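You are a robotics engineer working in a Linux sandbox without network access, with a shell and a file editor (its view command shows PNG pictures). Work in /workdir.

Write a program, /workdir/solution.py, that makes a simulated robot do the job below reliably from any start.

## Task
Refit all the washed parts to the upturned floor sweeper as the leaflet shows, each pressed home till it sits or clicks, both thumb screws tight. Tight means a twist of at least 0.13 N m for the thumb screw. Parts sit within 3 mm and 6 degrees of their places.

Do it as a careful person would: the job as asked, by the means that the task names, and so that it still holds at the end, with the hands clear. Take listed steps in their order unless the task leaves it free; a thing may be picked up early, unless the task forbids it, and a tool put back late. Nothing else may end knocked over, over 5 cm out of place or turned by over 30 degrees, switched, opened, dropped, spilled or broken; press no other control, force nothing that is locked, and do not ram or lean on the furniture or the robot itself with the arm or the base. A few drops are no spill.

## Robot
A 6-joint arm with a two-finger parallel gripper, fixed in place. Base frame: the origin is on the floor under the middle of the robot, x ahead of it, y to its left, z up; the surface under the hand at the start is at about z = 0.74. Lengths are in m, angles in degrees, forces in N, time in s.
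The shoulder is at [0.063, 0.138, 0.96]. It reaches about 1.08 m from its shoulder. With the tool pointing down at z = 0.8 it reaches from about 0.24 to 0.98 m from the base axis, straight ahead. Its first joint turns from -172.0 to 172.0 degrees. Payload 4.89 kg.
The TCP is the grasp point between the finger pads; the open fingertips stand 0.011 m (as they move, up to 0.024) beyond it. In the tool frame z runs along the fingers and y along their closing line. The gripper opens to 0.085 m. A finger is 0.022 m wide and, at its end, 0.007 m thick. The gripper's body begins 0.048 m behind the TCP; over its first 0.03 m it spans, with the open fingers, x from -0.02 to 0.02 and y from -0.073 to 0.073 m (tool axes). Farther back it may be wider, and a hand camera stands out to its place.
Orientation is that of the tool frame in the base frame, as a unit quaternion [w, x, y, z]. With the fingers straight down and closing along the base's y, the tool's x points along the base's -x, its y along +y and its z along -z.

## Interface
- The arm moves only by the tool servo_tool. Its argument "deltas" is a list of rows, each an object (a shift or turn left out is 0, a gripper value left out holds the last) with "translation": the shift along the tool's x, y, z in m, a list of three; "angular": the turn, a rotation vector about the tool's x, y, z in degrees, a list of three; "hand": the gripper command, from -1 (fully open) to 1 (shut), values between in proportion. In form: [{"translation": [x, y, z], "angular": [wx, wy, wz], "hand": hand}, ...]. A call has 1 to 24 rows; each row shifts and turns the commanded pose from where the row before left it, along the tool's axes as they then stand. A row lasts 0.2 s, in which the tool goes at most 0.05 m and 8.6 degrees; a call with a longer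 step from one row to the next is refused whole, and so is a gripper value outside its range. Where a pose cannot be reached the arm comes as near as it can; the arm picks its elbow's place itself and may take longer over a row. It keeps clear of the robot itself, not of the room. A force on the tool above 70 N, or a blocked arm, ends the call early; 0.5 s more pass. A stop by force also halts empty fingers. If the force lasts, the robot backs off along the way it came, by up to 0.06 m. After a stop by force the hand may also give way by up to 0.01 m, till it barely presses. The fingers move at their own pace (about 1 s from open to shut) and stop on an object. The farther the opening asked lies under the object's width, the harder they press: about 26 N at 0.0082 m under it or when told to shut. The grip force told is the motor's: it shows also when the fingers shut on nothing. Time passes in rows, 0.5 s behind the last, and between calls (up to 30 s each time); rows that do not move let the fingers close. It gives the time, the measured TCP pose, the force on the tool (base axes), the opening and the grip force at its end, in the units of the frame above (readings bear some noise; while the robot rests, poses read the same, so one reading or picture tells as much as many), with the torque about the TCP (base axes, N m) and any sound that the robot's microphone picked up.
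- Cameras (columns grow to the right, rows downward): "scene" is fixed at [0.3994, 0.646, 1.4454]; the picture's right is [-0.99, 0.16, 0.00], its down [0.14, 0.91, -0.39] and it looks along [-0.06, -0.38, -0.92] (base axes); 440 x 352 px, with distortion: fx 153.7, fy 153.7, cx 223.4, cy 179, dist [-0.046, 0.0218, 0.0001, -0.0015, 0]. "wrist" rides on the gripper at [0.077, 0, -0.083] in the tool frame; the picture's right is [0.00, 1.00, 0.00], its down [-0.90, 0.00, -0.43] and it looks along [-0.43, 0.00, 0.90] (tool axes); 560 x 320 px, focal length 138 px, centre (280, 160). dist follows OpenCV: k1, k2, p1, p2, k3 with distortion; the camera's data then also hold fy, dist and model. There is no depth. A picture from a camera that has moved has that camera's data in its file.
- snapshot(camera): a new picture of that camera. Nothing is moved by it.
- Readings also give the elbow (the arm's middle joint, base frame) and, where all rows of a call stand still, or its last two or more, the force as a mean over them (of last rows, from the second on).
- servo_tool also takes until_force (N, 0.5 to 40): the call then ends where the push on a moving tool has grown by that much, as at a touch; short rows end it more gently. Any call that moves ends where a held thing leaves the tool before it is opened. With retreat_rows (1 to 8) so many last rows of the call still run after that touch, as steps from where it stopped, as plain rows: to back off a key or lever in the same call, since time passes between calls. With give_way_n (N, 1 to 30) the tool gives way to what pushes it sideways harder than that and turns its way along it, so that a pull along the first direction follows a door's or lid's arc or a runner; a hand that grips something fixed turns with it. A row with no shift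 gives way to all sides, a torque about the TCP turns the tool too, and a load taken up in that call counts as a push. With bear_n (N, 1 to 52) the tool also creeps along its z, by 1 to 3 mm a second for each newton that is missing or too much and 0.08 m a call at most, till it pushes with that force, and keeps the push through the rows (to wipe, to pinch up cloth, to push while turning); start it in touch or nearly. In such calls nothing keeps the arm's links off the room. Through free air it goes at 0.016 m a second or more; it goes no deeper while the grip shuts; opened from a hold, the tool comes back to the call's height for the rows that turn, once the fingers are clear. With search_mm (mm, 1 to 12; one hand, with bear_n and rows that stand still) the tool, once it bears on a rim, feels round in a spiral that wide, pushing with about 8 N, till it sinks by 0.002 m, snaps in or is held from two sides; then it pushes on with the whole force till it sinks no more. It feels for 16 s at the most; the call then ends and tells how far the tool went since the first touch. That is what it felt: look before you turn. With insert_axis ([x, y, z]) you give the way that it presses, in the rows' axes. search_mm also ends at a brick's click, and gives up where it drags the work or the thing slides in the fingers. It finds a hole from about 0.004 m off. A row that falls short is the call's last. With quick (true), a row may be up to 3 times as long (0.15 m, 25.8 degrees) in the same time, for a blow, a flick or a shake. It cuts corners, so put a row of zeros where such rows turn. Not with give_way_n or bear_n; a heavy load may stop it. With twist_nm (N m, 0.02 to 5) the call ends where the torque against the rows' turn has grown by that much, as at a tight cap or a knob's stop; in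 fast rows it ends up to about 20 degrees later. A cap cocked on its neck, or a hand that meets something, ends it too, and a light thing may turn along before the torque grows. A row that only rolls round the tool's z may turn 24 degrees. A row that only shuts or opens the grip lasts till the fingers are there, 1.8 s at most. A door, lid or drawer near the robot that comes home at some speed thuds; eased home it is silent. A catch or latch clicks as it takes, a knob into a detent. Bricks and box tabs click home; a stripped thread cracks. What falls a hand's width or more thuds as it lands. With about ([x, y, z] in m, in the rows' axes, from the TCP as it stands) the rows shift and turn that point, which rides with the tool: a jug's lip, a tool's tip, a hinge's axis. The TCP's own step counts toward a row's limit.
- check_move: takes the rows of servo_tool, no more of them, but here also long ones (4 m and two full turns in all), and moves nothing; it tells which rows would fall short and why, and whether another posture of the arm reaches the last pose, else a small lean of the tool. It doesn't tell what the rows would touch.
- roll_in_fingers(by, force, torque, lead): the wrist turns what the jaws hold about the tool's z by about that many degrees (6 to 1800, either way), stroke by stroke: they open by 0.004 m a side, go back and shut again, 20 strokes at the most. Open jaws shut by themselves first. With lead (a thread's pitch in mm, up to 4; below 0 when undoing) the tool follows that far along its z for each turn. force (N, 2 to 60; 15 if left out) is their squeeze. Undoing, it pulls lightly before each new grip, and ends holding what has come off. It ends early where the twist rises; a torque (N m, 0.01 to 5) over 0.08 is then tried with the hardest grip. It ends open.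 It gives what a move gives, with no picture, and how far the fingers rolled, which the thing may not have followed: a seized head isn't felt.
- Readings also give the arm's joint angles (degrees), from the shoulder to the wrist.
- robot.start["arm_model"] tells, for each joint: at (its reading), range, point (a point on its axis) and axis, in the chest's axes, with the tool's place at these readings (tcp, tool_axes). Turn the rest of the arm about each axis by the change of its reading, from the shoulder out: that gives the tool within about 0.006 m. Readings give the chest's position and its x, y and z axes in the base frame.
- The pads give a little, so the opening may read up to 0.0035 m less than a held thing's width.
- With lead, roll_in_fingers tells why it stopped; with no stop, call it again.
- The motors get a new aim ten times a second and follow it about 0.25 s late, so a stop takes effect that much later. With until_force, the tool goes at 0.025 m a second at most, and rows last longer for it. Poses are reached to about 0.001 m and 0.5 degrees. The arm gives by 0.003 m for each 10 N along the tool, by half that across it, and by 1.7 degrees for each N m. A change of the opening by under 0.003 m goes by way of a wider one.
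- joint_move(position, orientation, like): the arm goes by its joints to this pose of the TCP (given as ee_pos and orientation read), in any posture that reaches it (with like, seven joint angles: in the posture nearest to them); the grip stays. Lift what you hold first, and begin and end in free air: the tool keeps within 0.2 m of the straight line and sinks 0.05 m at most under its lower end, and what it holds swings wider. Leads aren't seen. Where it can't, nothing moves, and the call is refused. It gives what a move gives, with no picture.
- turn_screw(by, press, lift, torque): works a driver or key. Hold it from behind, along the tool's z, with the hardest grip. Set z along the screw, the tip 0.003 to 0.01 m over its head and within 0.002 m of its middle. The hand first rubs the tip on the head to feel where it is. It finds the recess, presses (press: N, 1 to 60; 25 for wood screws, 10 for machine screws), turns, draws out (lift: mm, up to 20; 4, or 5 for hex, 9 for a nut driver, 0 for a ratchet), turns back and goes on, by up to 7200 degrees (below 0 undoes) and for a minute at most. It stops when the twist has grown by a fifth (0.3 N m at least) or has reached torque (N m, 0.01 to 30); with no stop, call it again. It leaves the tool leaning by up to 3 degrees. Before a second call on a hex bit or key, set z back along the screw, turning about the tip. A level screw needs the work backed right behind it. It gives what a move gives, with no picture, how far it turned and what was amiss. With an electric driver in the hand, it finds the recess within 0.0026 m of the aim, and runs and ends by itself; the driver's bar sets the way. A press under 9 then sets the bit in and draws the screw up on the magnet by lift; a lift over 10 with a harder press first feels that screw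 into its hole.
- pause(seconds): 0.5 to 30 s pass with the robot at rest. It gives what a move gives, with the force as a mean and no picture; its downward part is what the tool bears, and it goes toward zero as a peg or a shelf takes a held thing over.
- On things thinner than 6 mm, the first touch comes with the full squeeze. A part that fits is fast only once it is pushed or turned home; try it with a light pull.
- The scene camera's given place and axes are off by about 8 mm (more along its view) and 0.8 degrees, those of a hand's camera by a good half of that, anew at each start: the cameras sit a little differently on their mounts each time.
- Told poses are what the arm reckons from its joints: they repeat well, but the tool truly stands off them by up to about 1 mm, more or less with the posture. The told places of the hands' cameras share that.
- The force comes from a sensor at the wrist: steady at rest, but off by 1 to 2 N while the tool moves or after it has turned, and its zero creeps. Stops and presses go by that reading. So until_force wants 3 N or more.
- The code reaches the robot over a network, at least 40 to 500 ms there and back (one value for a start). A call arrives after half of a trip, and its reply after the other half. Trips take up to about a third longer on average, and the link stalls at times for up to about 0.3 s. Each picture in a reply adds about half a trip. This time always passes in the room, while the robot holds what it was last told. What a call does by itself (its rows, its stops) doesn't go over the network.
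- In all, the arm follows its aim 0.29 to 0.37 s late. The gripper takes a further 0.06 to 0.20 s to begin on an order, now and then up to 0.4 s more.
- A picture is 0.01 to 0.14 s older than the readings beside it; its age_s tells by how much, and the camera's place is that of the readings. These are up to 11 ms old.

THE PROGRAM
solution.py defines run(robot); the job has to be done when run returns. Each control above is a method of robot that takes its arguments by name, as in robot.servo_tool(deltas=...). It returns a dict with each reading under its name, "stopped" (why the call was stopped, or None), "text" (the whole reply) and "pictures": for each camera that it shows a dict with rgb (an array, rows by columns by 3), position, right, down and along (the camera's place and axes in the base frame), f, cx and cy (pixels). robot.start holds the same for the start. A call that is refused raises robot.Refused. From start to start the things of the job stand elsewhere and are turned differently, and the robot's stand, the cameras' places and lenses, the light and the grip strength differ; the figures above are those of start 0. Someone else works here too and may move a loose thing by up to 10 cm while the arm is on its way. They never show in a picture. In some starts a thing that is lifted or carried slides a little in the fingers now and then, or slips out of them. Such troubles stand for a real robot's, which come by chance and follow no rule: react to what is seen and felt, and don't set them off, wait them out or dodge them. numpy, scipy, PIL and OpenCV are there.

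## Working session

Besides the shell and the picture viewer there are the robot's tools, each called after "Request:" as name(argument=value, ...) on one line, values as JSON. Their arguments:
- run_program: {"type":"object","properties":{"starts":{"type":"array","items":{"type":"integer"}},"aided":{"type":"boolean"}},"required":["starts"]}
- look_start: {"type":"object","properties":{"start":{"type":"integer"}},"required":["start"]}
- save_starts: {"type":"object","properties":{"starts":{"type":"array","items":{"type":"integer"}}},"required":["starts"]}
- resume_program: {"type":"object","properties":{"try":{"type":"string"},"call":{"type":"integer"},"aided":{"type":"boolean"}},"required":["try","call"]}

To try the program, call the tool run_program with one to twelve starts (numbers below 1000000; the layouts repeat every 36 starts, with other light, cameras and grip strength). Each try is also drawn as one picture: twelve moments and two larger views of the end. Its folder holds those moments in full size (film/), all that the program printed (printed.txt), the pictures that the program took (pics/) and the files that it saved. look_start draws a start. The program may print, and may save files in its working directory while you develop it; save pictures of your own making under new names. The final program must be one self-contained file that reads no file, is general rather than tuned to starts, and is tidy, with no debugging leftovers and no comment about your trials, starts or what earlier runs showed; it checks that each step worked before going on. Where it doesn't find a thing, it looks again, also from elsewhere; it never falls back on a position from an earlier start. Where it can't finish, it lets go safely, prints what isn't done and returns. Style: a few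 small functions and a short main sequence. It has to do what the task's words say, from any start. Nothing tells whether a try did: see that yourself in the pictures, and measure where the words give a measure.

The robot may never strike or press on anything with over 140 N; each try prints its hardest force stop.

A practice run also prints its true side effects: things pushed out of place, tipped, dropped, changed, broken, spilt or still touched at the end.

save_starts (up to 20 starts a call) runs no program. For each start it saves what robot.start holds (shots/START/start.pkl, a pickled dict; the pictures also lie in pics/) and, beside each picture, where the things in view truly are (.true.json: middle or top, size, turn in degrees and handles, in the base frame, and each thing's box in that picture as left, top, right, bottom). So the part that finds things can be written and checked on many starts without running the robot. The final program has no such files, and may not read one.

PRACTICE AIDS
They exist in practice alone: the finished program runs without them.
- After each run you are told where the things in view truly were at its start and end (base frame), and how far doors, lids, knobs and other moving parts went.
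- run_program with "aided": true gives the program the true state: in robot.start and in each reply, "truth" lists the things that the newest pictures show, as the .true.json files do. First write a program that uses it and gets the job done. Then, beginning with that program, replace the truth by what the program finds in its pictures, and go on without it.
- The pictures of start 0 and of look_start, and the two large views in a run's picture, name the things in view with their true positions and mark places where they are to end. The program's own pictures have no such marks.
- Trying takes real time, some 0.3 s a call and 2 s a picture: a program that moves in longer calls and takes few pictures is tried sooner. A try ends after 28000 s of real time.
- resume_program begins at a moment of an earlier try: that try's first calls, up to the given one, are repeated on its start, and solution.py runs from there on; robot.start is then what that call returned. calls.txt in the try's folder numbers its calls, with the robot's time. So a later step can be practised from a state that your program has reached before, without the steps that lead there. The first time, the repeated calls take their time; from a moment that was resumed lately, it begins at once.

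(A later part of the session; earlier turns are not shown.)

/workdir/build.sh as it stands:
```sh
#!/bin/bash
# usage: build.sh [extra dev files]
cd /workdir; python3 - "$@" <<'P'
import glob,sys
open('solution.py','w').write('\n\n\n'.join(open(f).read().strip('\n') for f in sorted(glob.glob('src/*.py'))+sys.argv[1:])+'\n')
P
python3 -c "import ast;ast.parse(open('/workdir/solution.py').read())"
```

```bash
cd /workdir && cat src/60_handle.py src/70_steps.py; cat dev/log.py
```

```text
# ---------------------------------------------------------------- choosing a grip

BITE = 5.0  # how far the fingertips reach beyond the middle of a pinch
HOVER = 55.0
Move = namedtuple('Move', 'cost grip goal final')  # a final goal is in the sweeper's frame; any other is a rest on the table


class Grip:
    """A way to hold a part: the tool's pose in the part's frame, and the width between the pads.

    A skewed grip comes at the part turned about the upright; the part turns into line as the fingers shut.
    """

    def __init__(self, rank, pinch, flip, lean, slide, skew, play):
        middle, self.width = pinch
        self.rank, self.skew, self.cost = rank, skew, abs(slide) + 2 * abs(skew) + 2 * (10 - play)
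        self.gape = min(85, self.width + play + abs(skew))
        self.pads = pose(slide, 0, tip_depth(self.width) - BITE)
        self.tool, self.approach = (middle @ pose(rz=flip + by) @ DOWN @ pose(ry=lean) @ inv(self.pads) for by in (0, skew))

    def fits(self, shape):
        return all(hand_shape(round(opening)).distance(T, shape.points).min() > gap
                   for T, opening, gap in ((self.tool, self.width + 3, 0), (self.approach, self.gape, 1.5)))

    def likeness(self, other):
        """The cost of resembling a grip that has failed."""
        return max(0, 40 - norm(turn_of(inv(self.approach) @ other.approach)) - 4 * abs(self.gape - other.gape))

    def cramp(self, bench, part, tool, opening):
        """The cost of too little room for the hand with the fingers up to this wide."""
        return cramp(min(bench.room(shape, tool, part) for shape in (hand_shape(round(self.width)), hand_shape(round(opening)), WRIST)))

    def reach(self, bench, part, tool, opening):
        """The cost of coming down to this tool pose."""
        allowed = all(bench.allows(shifted(tool, z=z)) for z in (0, HOVER / 2, HOVER))
        return self.cramp(bench, part, tool, opening) if allowed else FAR


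@lru_cache(maxsize=None)
def grips_of(kind):
    top, lying = SHAPES[kind].corners[:, 2].max(), 103 if kind == 'wiper' else 90
    pinches = [(pose(rz=turn) @ pose(offset, 0, height), width) for offset, height, turn, width in PINCHES[kind]]
    pinches += [(pose(z=top / 2, rx=s * lying), top) for s in SIDES]  # from foot to top, for a part that lies on its side
    gapes = [(0, 4.5)] + [(skew, 10) for skew in ([0] if kind == 'screw' else range(-36, 37, 12))]
    return [Grip(0 if kind in TURNS else rank, pinch, flip, lean, slide, *gape) for (rank, pinch), flip, lean, slide, gape
            in product(enumerate(pinches), (0, 180), range(-180, 180, 10), (0, -6, 6), gapes)]


def lean_of(tool):
    return np.degrees(np.arccos(np.clip(-tool[..., 2, 2], -1, 1)))


def strain(tool):
    lean, roll = lean_of(tool), abs(tool[..., 2, 1])
    return np.maximum(lean, 2 * lean - 50) + 300 * roll + FAR * ((lean > 62) | (roll > 0.4))


def cramp(room):
    return 30 * max(0, 0.5 - room)


def flips_left(kind, T):
    """How many quarter turns in the hand a part that lies like this needs to stand upright."""
    level = any(abs((T @ pose(rz=pinch[2]))[2, 1]) < 0.4 for pinch in PINCHES[kind])
    return 0 if T[2, 2] > 0.7 else 1 if T[2, 2] > -0.4 and level else 2


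def rests(bench, part):
    """Poses on the table that bring the part nearer to being fitted, each with its cost."""
    spots, now = bench.free_spots(part), flips_left(part.kind, part.T)
    for rest in attitudes(part.kind, by_hand=True):
        flips = flips_left(part.kind, rest)
        cost = 100 + 160 * flips + 100 * part.moves * (flips >= now)
        for spot, yaw in product(spots * (flips <= now), range(0, 360, 45)):
            goal = pose(*spot[:2], TABLE_Z, rz=yaw) @ rest
            yield cost + 0.02 * norm(spot - part.centre) + cramp(bench.room(part.shape, shifted(goal, z=8), part) - 7), goal


def holds(part):
    """The grips that suit the way the part lies, the best first, each with its cost."""
    tools = [(part.T @ grip.approach, grip) for grip in grips_of(part.kind)]
    return sorted([(grip.cost + strain(T) + twist(T) + sum(map(grip.likeness, part.failed)), grip)
                   for T, grip in tools if strain(T) < FAR], key=lambda hold: hold[0])


def twist(tool):
    return max(0, abs(split(tool)[5]) - 90) / 20


def ending_costs(part, grip, ends, final):
    """The costs of letting go of the part at these poses. Only a screw goes into its place at a slant; a rest wants a deep hold."""
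    tools = ends @ grip.tool
    askew = (grip.skew != 0) | (lean_of(tools) > (42 if part.kind == 'screw' else 12))
    shallow = norm((grip.tool @ grip.pads)[:3, 3] - part.shape.middle)
    return strain(tools) + np.where(final, strain(tools) + 10 * grip.rank + FAR * askew, min(2 * shallow, 40))


def onward_cost(bench, part, rest, step):
    """By how much the move after this rest is harder than it should be."""
    now, part.T = part.T, part.shape.settled(rest, TABLE_Z)
    part.moves += 1
    cost = best_move(bench, part, holds(part), step, False).cost - (20, 230, 390)[flips_left(part.kind, part.T)]
    part.T, part.moves = now, part.moves - 1
    return np.clip(cost, 0, 250)


def best_move(bench, part, grips, step, foresight=True):
    """The best move for a part: to its place in this step if there's a good grip for that, else to a rest on the table."""
    places = [] if bench.held or bench.on_sweeper(part) else [(0, bench.sweeper @ pose(*step.place))]
    turns = [pose(rz=turn) for turn in range(0, 360, TURNS.get(part.kind, 180))]
    extras, ends, goals = map(np.array, zip(*[
        (extra, goal @ turn, n) for n, (extra, goal) in enumerate([*places, *rests(bench, part)]) for turn in turns]))
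    final = goals < len(places)
    unforeseen, best = ~final & foresight, Move(FAR, None, None, False)
    for cost, grip in takewhile(lambda hold: hold[0] + extras.min() < best.cost, grips):
        costs = cost + ending_costs(part, grip, ends, final)
        if (costs + extras).min() < best.cost and not bench.held:
            costs += grip.reach(bench, part, part.T @ grip.approach, grip.gape) if grip.fits(part.shape) else FAR
        hopeful = np.argsort(costs + extras)[:np.sum(costs + extras < best.cost)]
        for n in (n for n in hopeful if costs[n] + extras[n] < best.cost):
            tool = shifted(ends[n] @ grip.tool, z=step.inside - 1 if final[n] else 3)
            costs[n] += twist(tool) + grip.reach(bench, part, tool, grip.width + 4 if final[n] else grip.gape)
            if costs[n] + extras[n] < best.cost and unforeseen[n]:
                extras[goals == goals[n]] += onward_cost(bench, part, ends[n], step)
                unforeseen[goals == goals[n]] = False
            if costs[n] + extras[n] < best.cost:
                best = Move(costs[n] + extras[n], grip, inv(bench.sweeper) @ ends[n] if final[n] else ends[n], final[n])
    return best


def choose(bench, part, step):
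    move = best_move(bench, part, [(0, part.grip)] if bench.held else holds(part), step, not bench.held)
    if not move.grip:
        raise Trouble('there is no way to hold it')
    log('grip', part.kind, move.cost, move.final, vec(move.grip.tool @ DOWN), vec(move.goal))
    return move
# ---------------------------------------------------------------- handling a part

def inspect(bench, part):
    """Look at the part from close by and from two sides, or else from higher up; gives whether it's still there."""
    x, y, z = bench.floor(part.kind, part.centre)
    spin = next((split(part.T @ grip.approach)[5].clip(-120, 120) for _, grip in holds(part)), 0)
    height = max(z + 115, apply(part.T, part.shape.corners)[:, 2].max() + 40) - TABLE_Z
    views = [bench.look_from(x, y, height, spin - np.copysign(turn, spin)) for turn in (100, 0)]
    note(bench, 'close', kind=part.kind, T=part.T)  # log
    if not bench.recheck(part, views):
        bench.search(part.centre)
    return part in bench.parts


def drag(bench, part):
    """Draw a part that the hand can't get round into the open, with the shut fingertips on its top."""
    arm, ways = bench.arm, np.insert(arc(48), 2, 0, axis=1)
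    way, top = ways[bench.freedom(part, part.centre + ways).argmax()], apply(part.T, part.shape.corners)[:, 2].max()
    tools = [join(*(part.centre + by * way)[:2], top + tip_depth(0), 0, 0, spin) for by in (0, 0.1, 0.2) for spin in range(-120, 121, 15)]
    tool = max(tools, key=lambda T: min(bench.room(hand_shape(0), T, part), 4) - FAR * (not bench.allows(T)))
    part.failed.clear()
    bench.travel(shifted(tool, z=PLATE), 0)
    arm.feel(shifted(tool, z=-10), 4, 5)
    arm.go(shifted(arm.aim, *way), step=3, bear_n=5)
    arm.go(shifted(arm.aim, z=HOVER))
    part.T = shifted(part.T, *way / 2)


def check_hold(bench):
    if bench.arm.opening < bench.held.grip.width / 2:
        raise Trouble('it slipped out of the fingers')


def take(bench, part, move):
    arm, grip, tool = bench.arm, move.grip, part.T @ move.grip.approach
    part.failed.append(grip)
    part.pressed = False
    bench.travel(shifted(tool, z=HOVER + 40 * bool(grip.cramp(bench, part, shifted(tool, z=HOVER - 15), 85))), grip.gape)
    arm.feel(tool, 6, 5)
    if arm.T[2, 3] > tool[2, 3] + BITE + 1:
        raise Trouble('something is in the way of the fingers')
    arm.grip(0)
    x, _, z = apply(inv(arm.T @ grip.pads), (tool @ grip.pads)[:3, 3])
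    log('in hand', x, z)
    if arm.opening < 1:
        raise Trouble('the fingers missed it')
    bench.held, bench.in_hand, part.grip = part, pose(x, 0, z) @ inv(grip.tool), grip
    if bench.on_sweeper(part) and arm.feel(shifted(arm.aim, z=25), 12):
        let_go(bench, 4)
        raise Trouble('it is stuck')
    arm.go(shifted(tool, z=HOVER), step=20)
    check_hold(bench)
    if move.final and not -3 < arm.opening - grip.width < 1.2:
        raise Trouble('it sits askew in the fingers')
    part.failed.pop()


def carry(bench, T):
    """Bring the held part to pose T."""
    bench.travel(T @ inv(bench.in_hand), None)
    check_hold(bench)


def let_go(bench, by):
    part, bench.held = bench.held, None
    part.T = bench.arm.T @ bench.in_hand
    bench.arm.grip(bench.arm.opening + by)


def set_down(bench, move):
    arm, part = bench.arm, bench.held
    carry(bench, shifted(move.goal, z=25))
    arm.feel(shifted(arm.aim, z=-30), 4)
    let_go(bench, move.grip.gape - arm.opening)
    part.T = part.shape.settled(part.T, TABLE_Z)
    arm.go(shifted(arm.aim, z=HOVER))


def fit_in_hand(shape, T, view):
    """The held part's true pose: it may sit to one side on the pads, or have slid down."""
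    pivot, fits = pose(*T[:3, 3], rz=yaw_of(view.tool)), []
    for x, z, slack in [(x, 0, (1.7, 0.3, 0.05)) for x in range(-6, 7, 3)] + [(0, z, (0.7, 0.3, 2)) for z in (-3, -6)]:
        start = pivot @ pose(x, 0, z) @ inv(pivot) @ T
        P, share = fit_edges(shape, start, [view], (*slack, 0.05, 0.05, 0.3), (4, 3, 2, 1.5), pivot=pivot)
        fits.append(((share + 0.1) * (1 - norm((P - T)[:3, 3] * (0.09, 0.09, 0.045))), P))
    log('hand', np.array([f[0] for f in fits]))
    return max(fits, key=lambda fit: fit[0])[1]


def aim(bench, step, move):
    """Hold the part over its place and look; gives the tool's pose with the part seated, and how far the part seems to have sagged."""
    arm, shape = bench.arm, bench.held.shape
    for _ in range(3):
        goal = bench.sweeper @ move.goal
        carry(bench, shifted(goal, z=step.entry + 15))
        view = arm.look()
        note(bench, 'aim', kind=step.kind, T=arm.T @ bench.in_hand, pads=arm.T @ move.grip.pads, sweeper=bench.sweeper)  # log
        T = fit_in_hand(shape, arm.T @ bench.in_hand, view)
        log('slid', vec(inv(arm.T @ bench.in_hand) @ T), truth(bench, step.kind, T))
        bench.track(view, [(shape, T)])
        if norm((bench.sweeper @ move.goal - goal)[:3, 3]) < 8:
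            break
    sag = (arm.T @ bench.in_hand - T)[2, 3]
    return shifted(bench.sweeper @ move.goal @ inv(T) @ arm.T, z=-sag), max(sag, 0)


def lower(arm, T):
    """Feel down to T, going on from wherever the sides of a pocket push the hand."""
    for force in (5, 8, 8):
        before = arm.T[2, 3]
        if not arm.feel(T, force, 2) or not T[2, 3] + 1 < arm.T[2, 3] < before - 0.5:
            return
        T = shifted(T, *(arm.T - T)[:2, 3])


def insert(bench, step, move):
    """Lower the held part into its place, feeling round where it meets a rim, and let go of it there."""
    arm, part = bench.arm, bench.held
    arm.heard = ''
    for search in (2.5, 4, 6):
        tool, sag = aim(bench, step, move)
        heights = np.arange(1.5, step.inside - 1, 0.5)
        end = next((h for h in heights if not move.grip.cramp(bench, part, shifted(tool, z=h), move.grip.width + 6)), heights[-1])
        arm.go(shifted(tool, z=step.entry + 4 + sag))
        lower(arm, shifted(tool, z=end))
        log('end', end, 'off', vec(inv(tool) @ arm.T))
        on_rim = arm.T[2, 3] > tool[2, 3] + step.inside and 'snap' not in arm.heard
        if on_rim:
            arm.follow([arm.aim] * 2, bear_n=9, search_mm=search, insert_axis=(-arm.T[2, :3]).tolist())
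            log('off', vec(inv(tool) @ arm.T))
        if arm.T[2, 3] < tool[2, 3] + step.inside + sag or 'snap' in arm.heard:
            let_go(bench, 4)
            arm.go(shifted(arm.aim, z=45))
            if on_rim:
                bench.track(arm.look(), [(part.shape, part.T)])
            part.T = bench.sweeper @ move.goal
            return
        arm.go(shifted(arm.aim, z=15))
    raise Trouble('it would not go in')


def over_top(bench, step, along, opening):
    """The upright tool pose at which the fingertips are level with the top of the fitted part."""
    T = bench.sweeper @ pose(*step.place) @ pose(along, 0, step.top + tip_depth(opening))
    poses = [T @ pose(rz=turn) @ DOWN for turn in range(0, 360, 180 if step.kind == 'bearing' else 90)]
    return min(poses, key=lambda P: abs(split(P)[5] - split(bench.arm.aim)[5]) + FAR * (not bench.allows(P)))


def press_home(bench, step, click):
    """Press on the part till it sits at its height and, if a click is due, has clicked."""
    arm, opening = bench.arm, 14 if step.kind == 'bearing' else 0
    arm.grip(opening)
    for force in (20, 35):
        proud = []
        for along in step.presses:
            T = over_top(bench, step, along, opening)
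            above = shifted(T, z=step.inside + 8)
            arm.go(above)
            arm.feel(shifted(T, z=-14), force, 5)
            if arm.T[2, 3] > T[2, 3] + 2 and len(step.presses) == 1:
                arm.follow([arm.aim] * 2, bear_n=force, search_mm=force / 5)
            proud.append(arm.T[2, 3] - T[2, 3])
            arm.go(above)
        log('proud', np.array(proud), arm.heard)
        seated = -3 < min(proud) and max(proud) < 2
        if seated and ('snap' in arm.heard or not click):
            return
    raise Trouble('it did not click' if seated else f'it stands {max(proud):.0f} mm proud')


def tighten(bench, step):
    """Turn a thumb screw that stands in its hole till it is tight."""
    arm = bench.arm
    head = over_top(bench, step, 0, 24)[:3, 3]
    arm.go(join(*head + (0, 0, 14), 0, 0, split(arm.T)[5]), 35)
    for _ in range(7):
        arm.feel(join(*head - (0, 0, 4.5), 0, 0, split(arm.T)[5]), 6)
        stopped = arm.call(arm.robot.roll_in_fingers, by=1800, force=20, torque=0.18, lead=0.8)
        if stopped:
            arm.go(shifted(arm.aim, z=20), 35)
            if 'torque asked for' in stopped:
                return
    raise Trouble('it did not come tight')


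def in_place(bench, step, part):
    off = inv(bench.sweeper @ pose(*step.place)) @ part.T
    return norm(off[:2, 3]) < 4 and off[2, 3] < step.inside and off[2, 2] > 0.99 and (part.kind in TURNS or abs(off[1, 0]) < 0.1)


def bring(bench, step, part):
    """Put the part in its place, or else lay it so that it is easier to take; gives whether it got to its place."""
    on_table = bench.floor(part.kind, part.centre)[2] == TABLE_Z
    if len(part.failed) > 1 and on_table and bench.freedom(part, part.centre[None])[0] < 50:
        drag(bench, part)
        return False
    move = choose(bench, part, step)
    take(bench, part, move)
    if move.final:
        insert(bench, step, move)
    else:
        part.moves += 1
        set_down(bench, move)
    return move.final


def attempt(bench, step, part):
    """Look at the part, bring it to its place unless it is there, and make it fast."""
    if not inspect(bench, part):
        return
    there = in_place(bench, step, part) and not part.pressed
    if there or bring(bench, step, part):
        part.pressed = True
        if step.kind == 'screw':
            tighten(bench, step)
            if QUICK: step = step._replace(top=36)  # log
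        press_home(bench, step, step.kind in CLICKING and not there)
        part.fitted = True


def recover(bench, step, part):
    """After a mishap: put down what is held, draw back and look where things are now."""
    arm = bench.arm
    with suppress(Trouble):
        arm.go(shifted(arm.aim, z=25), step=6)
    if bench.held:
        part.T = arm.T @ bench.in_hand
        if arm.opening > 1:
            set_down(bench, choose(bench, part, step))
        part.T, bench.held = part.shape.settled(part.T, bench.floor(part.kind, part.centre)[2]), None
    bench.search(part.centre)


def refit(bench, step):
    """Do one step of the leaflet, trying again after any mishap."""
    for _ in range(14):
        part = bench.loose(step.kind)
        log('=====', step.kind, vec(part.T))
        for action in (attempt, recover, recover):
            try:
                action(bench, step, part)
                break
            except Trouble as trouble:
                print(f'{step.kind}: {trouble}')
                log('TROUBLE', trouble)
        if part.fitted or bench.held:
            break
    if not part.fitted:
        raise Trouble(f'the {step.kind} could not be fitted')


def stand_clear(bench):
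    """Put down what is still held, and take the open hand out of the way."""
    arm = bench.arm
    with suppress(Trouble):
        if bench.held:
            arm.feel(shifted(arm.aim, z=TABLE_Z - arm.T[2, 3]), 4)
            let_go(bench, 10)
    with suppress(Trouble):
        arm.go(shifted(arm.aim, z=80))
        arm.grip(85)


def run(robot):
    robot = Spy(robot)  # log
    bench, to_do = Bench(robot), list(STEPS)
    try:
        bench.find_sweeper()
        bench.survey()
        log('missing', bench.missing())
        while to_do:
            keep(bench)  # log
            refit(bench, to_do[0])
            to_do.pop(0)
        print('All parts are fitted and both screws are tight.')
    except (Trouble, robot.Refused) as trouble:
        print(f'Stopped: {trouble}. Not fitted:', ', '.join(step.kind for step in to_do))
    stand_clear(bench)
    final(bench)  # log
import pickle,time,os
np.set_printoptions(precision=2,suppress=True,linewidth=200)
def vec(T): return np.r_[T[:3,3],turn_of(T)]
_LOG=open('log.txt','a') if 'runs' in os.getcwd() else None
def log(*a):
    print(*[round(float(x),2) if isinstance(x,(float,np.floating)) else x for x in a],file=_LOG,flush=True)
class Spy:
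    def __init__(s,robot): s.r=robot; s.start=robot.start; s.Refused=robot.Refused; s.n=0; s.rng=np.random.default_rng(int(robot.start['pictures']['wrist']['rgb'].sum())); s.t0=time.time(); s.last=robot.start; s.truth=robot.start.get('truth')
    def __getattr__(s,name):
        def f(**k):
            if QUICK and name=='roll_in_fingers': k['by']=300
            drop=name=='servo_tool' and len(k)==1 and len(k['deltas'])>9 and s.last['gripper_force']>10 and s.last['grip_width']>.002 and s.rng.random()<DROP
            if drop: k['deltas']=k['deltas'][:int(len(k['deltas'])*min(1,s.rng.uniform(.25,1.05)))][:23]+[{'hand':1-(s.last['grip_width']*1000+5)/42.5}]
            r=getattr(s.r,name)(**k); s.n+=1
            if drop: r=s.r.servo_tool(deltas=[{'hand':1}]); s.n+=1; r['stopped']='DROP: left the tool'
            if QUICK and name=='roll_in_fingers': r['stopped']='torque asked for'
            if name=='snapshot':
                s.truth=r.get('truth')
                pickle.dump(dict(pic=r['pictures'][k['camera']],truth=s.truth,last={a:b for a,b in s.last.items() if a not in('pictures','truth')}),open(f'v{s.n:03d}.pkl','wb')); log(f'  #{s.n} snap t={time.time()-s.t0:.0f}')
            else:
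                s.last=r
                extra={a:b for a,b in r.items() if a not in('stopped','text','clock','ee_pos','orientation','force','moment','grip_width','gripper_force','joint angles','elbow','pictures','truth','chest position','chest axes') and not a.startswith(('joints allow','stop','mean force'))}
                log(f'  #{s.n}',name[:5],len(k.get('deltas',())),{a:(np.round(b,2).tolist()) for a,b in k.items() if a!='deltas'} or '','p',np.array(r['ee_pos'])*1000,'F',np.array(r['force']).round(1),'w',round(r['grip_width']*1000,1),'g',r['gripper_force'],(r['stopped'] or '').split('; the commanded')[0].replace('stopped in row ','STOP').replace(': the force on the tool changed by as much as was asked',''),extra or '')
            return r
        return f
TN={'bearing':'roller bearing','roller':'brush roller','battery':'battery pack','cover':'battery cover','filter':'pleated filter','wheel':'wheel unit','brush':'corner brush','screw':'thumb screw','guard':'roller guard','wiper':'wiper strip','caster':'front caster','cup':'dust cup','lid':'dust cup lid','tray':'roller holder'}
def truth(bench,kind,T):
    ts=[t for t in bench.arm.robot.truth or [] if t['name']==TN[kind]]
    if not ts: return ''
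    t=min(ts,key=lambda t:norm(np.array(t['centre'])*1000-T[:3,3]))
    return f"TRUE {apply(inv(T),np.array(t['centre'])*1000).round(1)} yaw {wrap(t['yaw']-yaw_of(T),180):.1f} tilt {t['tilt']} foot {t['foot_top_z'][0]*1000-802:.0f}"
def keep(b):
    pickle.dump(dict(parts=[(p.kind,p.T,p.score,p.fitted) for p in b.parts],sweeper=b.sweeper,leaflet=b.leaflet,table=b.table,outline=b.outline,mount=b.arm.lens.mount,tint=b.arm.lens.tint,n=b.arm.robot.n),open(f'state{b.arm.robot.n:03d}.pkl','wb'))
def note(b,tag,**k): pickle.dump(k,open(f'{tag}{b.arm.robot.n:03d}.pkl','wb'))
def final(b):
    ts={}
    for spin in (13,100):
        b.look_from(*b.sweeper[:2,3],170,spin)
        for t in b.arm.robot.truth or []: ts[(t['name'],tuple(np.round(t['centre'],2)))]=t
    pickle.dump(list(ts.values()),open('final.pkl','wb'))
QUICK=False; DROP=0.0
```

```bash
cd /workdir && bash build.sh dev/log.py && rm -rf tmp/src_021 && cp -r src tmp/src_021 && cat tmp/b.py; cat lg trb; cat dev/stat.py
```

```text
from dev.lib import *
from collections import defaultdict
R=defaultdict(list)
for f in sorted(glob.glob('runs/01[5679]_*/final.pkl')):
    ts=pickle.load(open(f,'rb')); run=os.path.dirname(f); b=bench_at(run,9999)
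    sw=[t for t in ts if t['name'].startswith('floor sw')][0]
    g=[t for t in ts if t['name']=='roller guard' and abs(t['centre'][2]-.807)<.002]; 
    if not g: continue
    S=pose(*np.array(g[0]['centre'])*1000,rz=sw['yaw'])@pose(y=-16)
    for t in ts:
        k,T=true_pose(t)
        if T is None: continue
        p=apply(inv(S),T[:3,3])
        if norm(p[:2])<140: R[k,p[0]>5].append(p[:2])
for k in sorted(R): print(k,len(R[k]),np.mean(R[k],0),np.std(R[k],0))
print(sw,[t for t in ts if t['name']=='corner brush'][0])
#!/bin/bash
# compact log
sed -E "s/\{'stopped in row [0-9]+': \"[^\"]*\"(, )?/{/; s/stopped in row ([0-9]+): the force on the tool changed by as much as was asked; the commanded pose now lies on the row's line, as far along as the tool got/STOP\1/; s/'mean force': \[[^]]*\]//; s/\{\}//; s/  +/ /g; s/\[ /[/g; s/ \]/]/g; s/'//g" $1/log.txt
#!/bin/bash
# tr RUN nth [before] [after]: log lines around the nth TROUBLE
./lg runs/$1 | sed -E 's/ servo//; s/until_force: /uf/; s/ g [0-9.]+ ?/ /' > tmp/l.txt
n=$(grep -n TROUBLE tmp/l.txt | sed -n ${2}p | cut -d: -f1)
sed -n "$((n-${3:-10})),$((n+${4:-0}))p" tmp/l.txt | grep -v snap | cut -c1-170
import re,glob,sys,numpy as np
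from collections import defaultdict
P=defaultdict(list);S=defaultdict(list);TR=defaultdict(list)
for f in sorted(glob.glob(f'/workdir/runs/{sys.argv[1]}/log.txt')):
    k=None
    for l in open(f):
        if l.startswith('====='): k=l.split()[1]
        if l.startswith('proud'): P[k].append('/'.join(f'{float(x):.1f}' for x in re.search(r'\[(.*?)\]',l)[1].split())+'*'*('snap' in l))
        if 'search_mm' in l: S[k].append(f.split('start')[1].split('/')[0]+':'+re.search(r"search_mm': ([\d.]+)",l)[1])
        if l.startswith('track'): TR[k].append(float(l.split()[1]))
for k in P: print(k,*P[k][:22],'| search',*S[k],f'| track {min(TR[k]):.2f} {np.median(TR[k]):.2f}')
print('screw search',*S['screw'])
```

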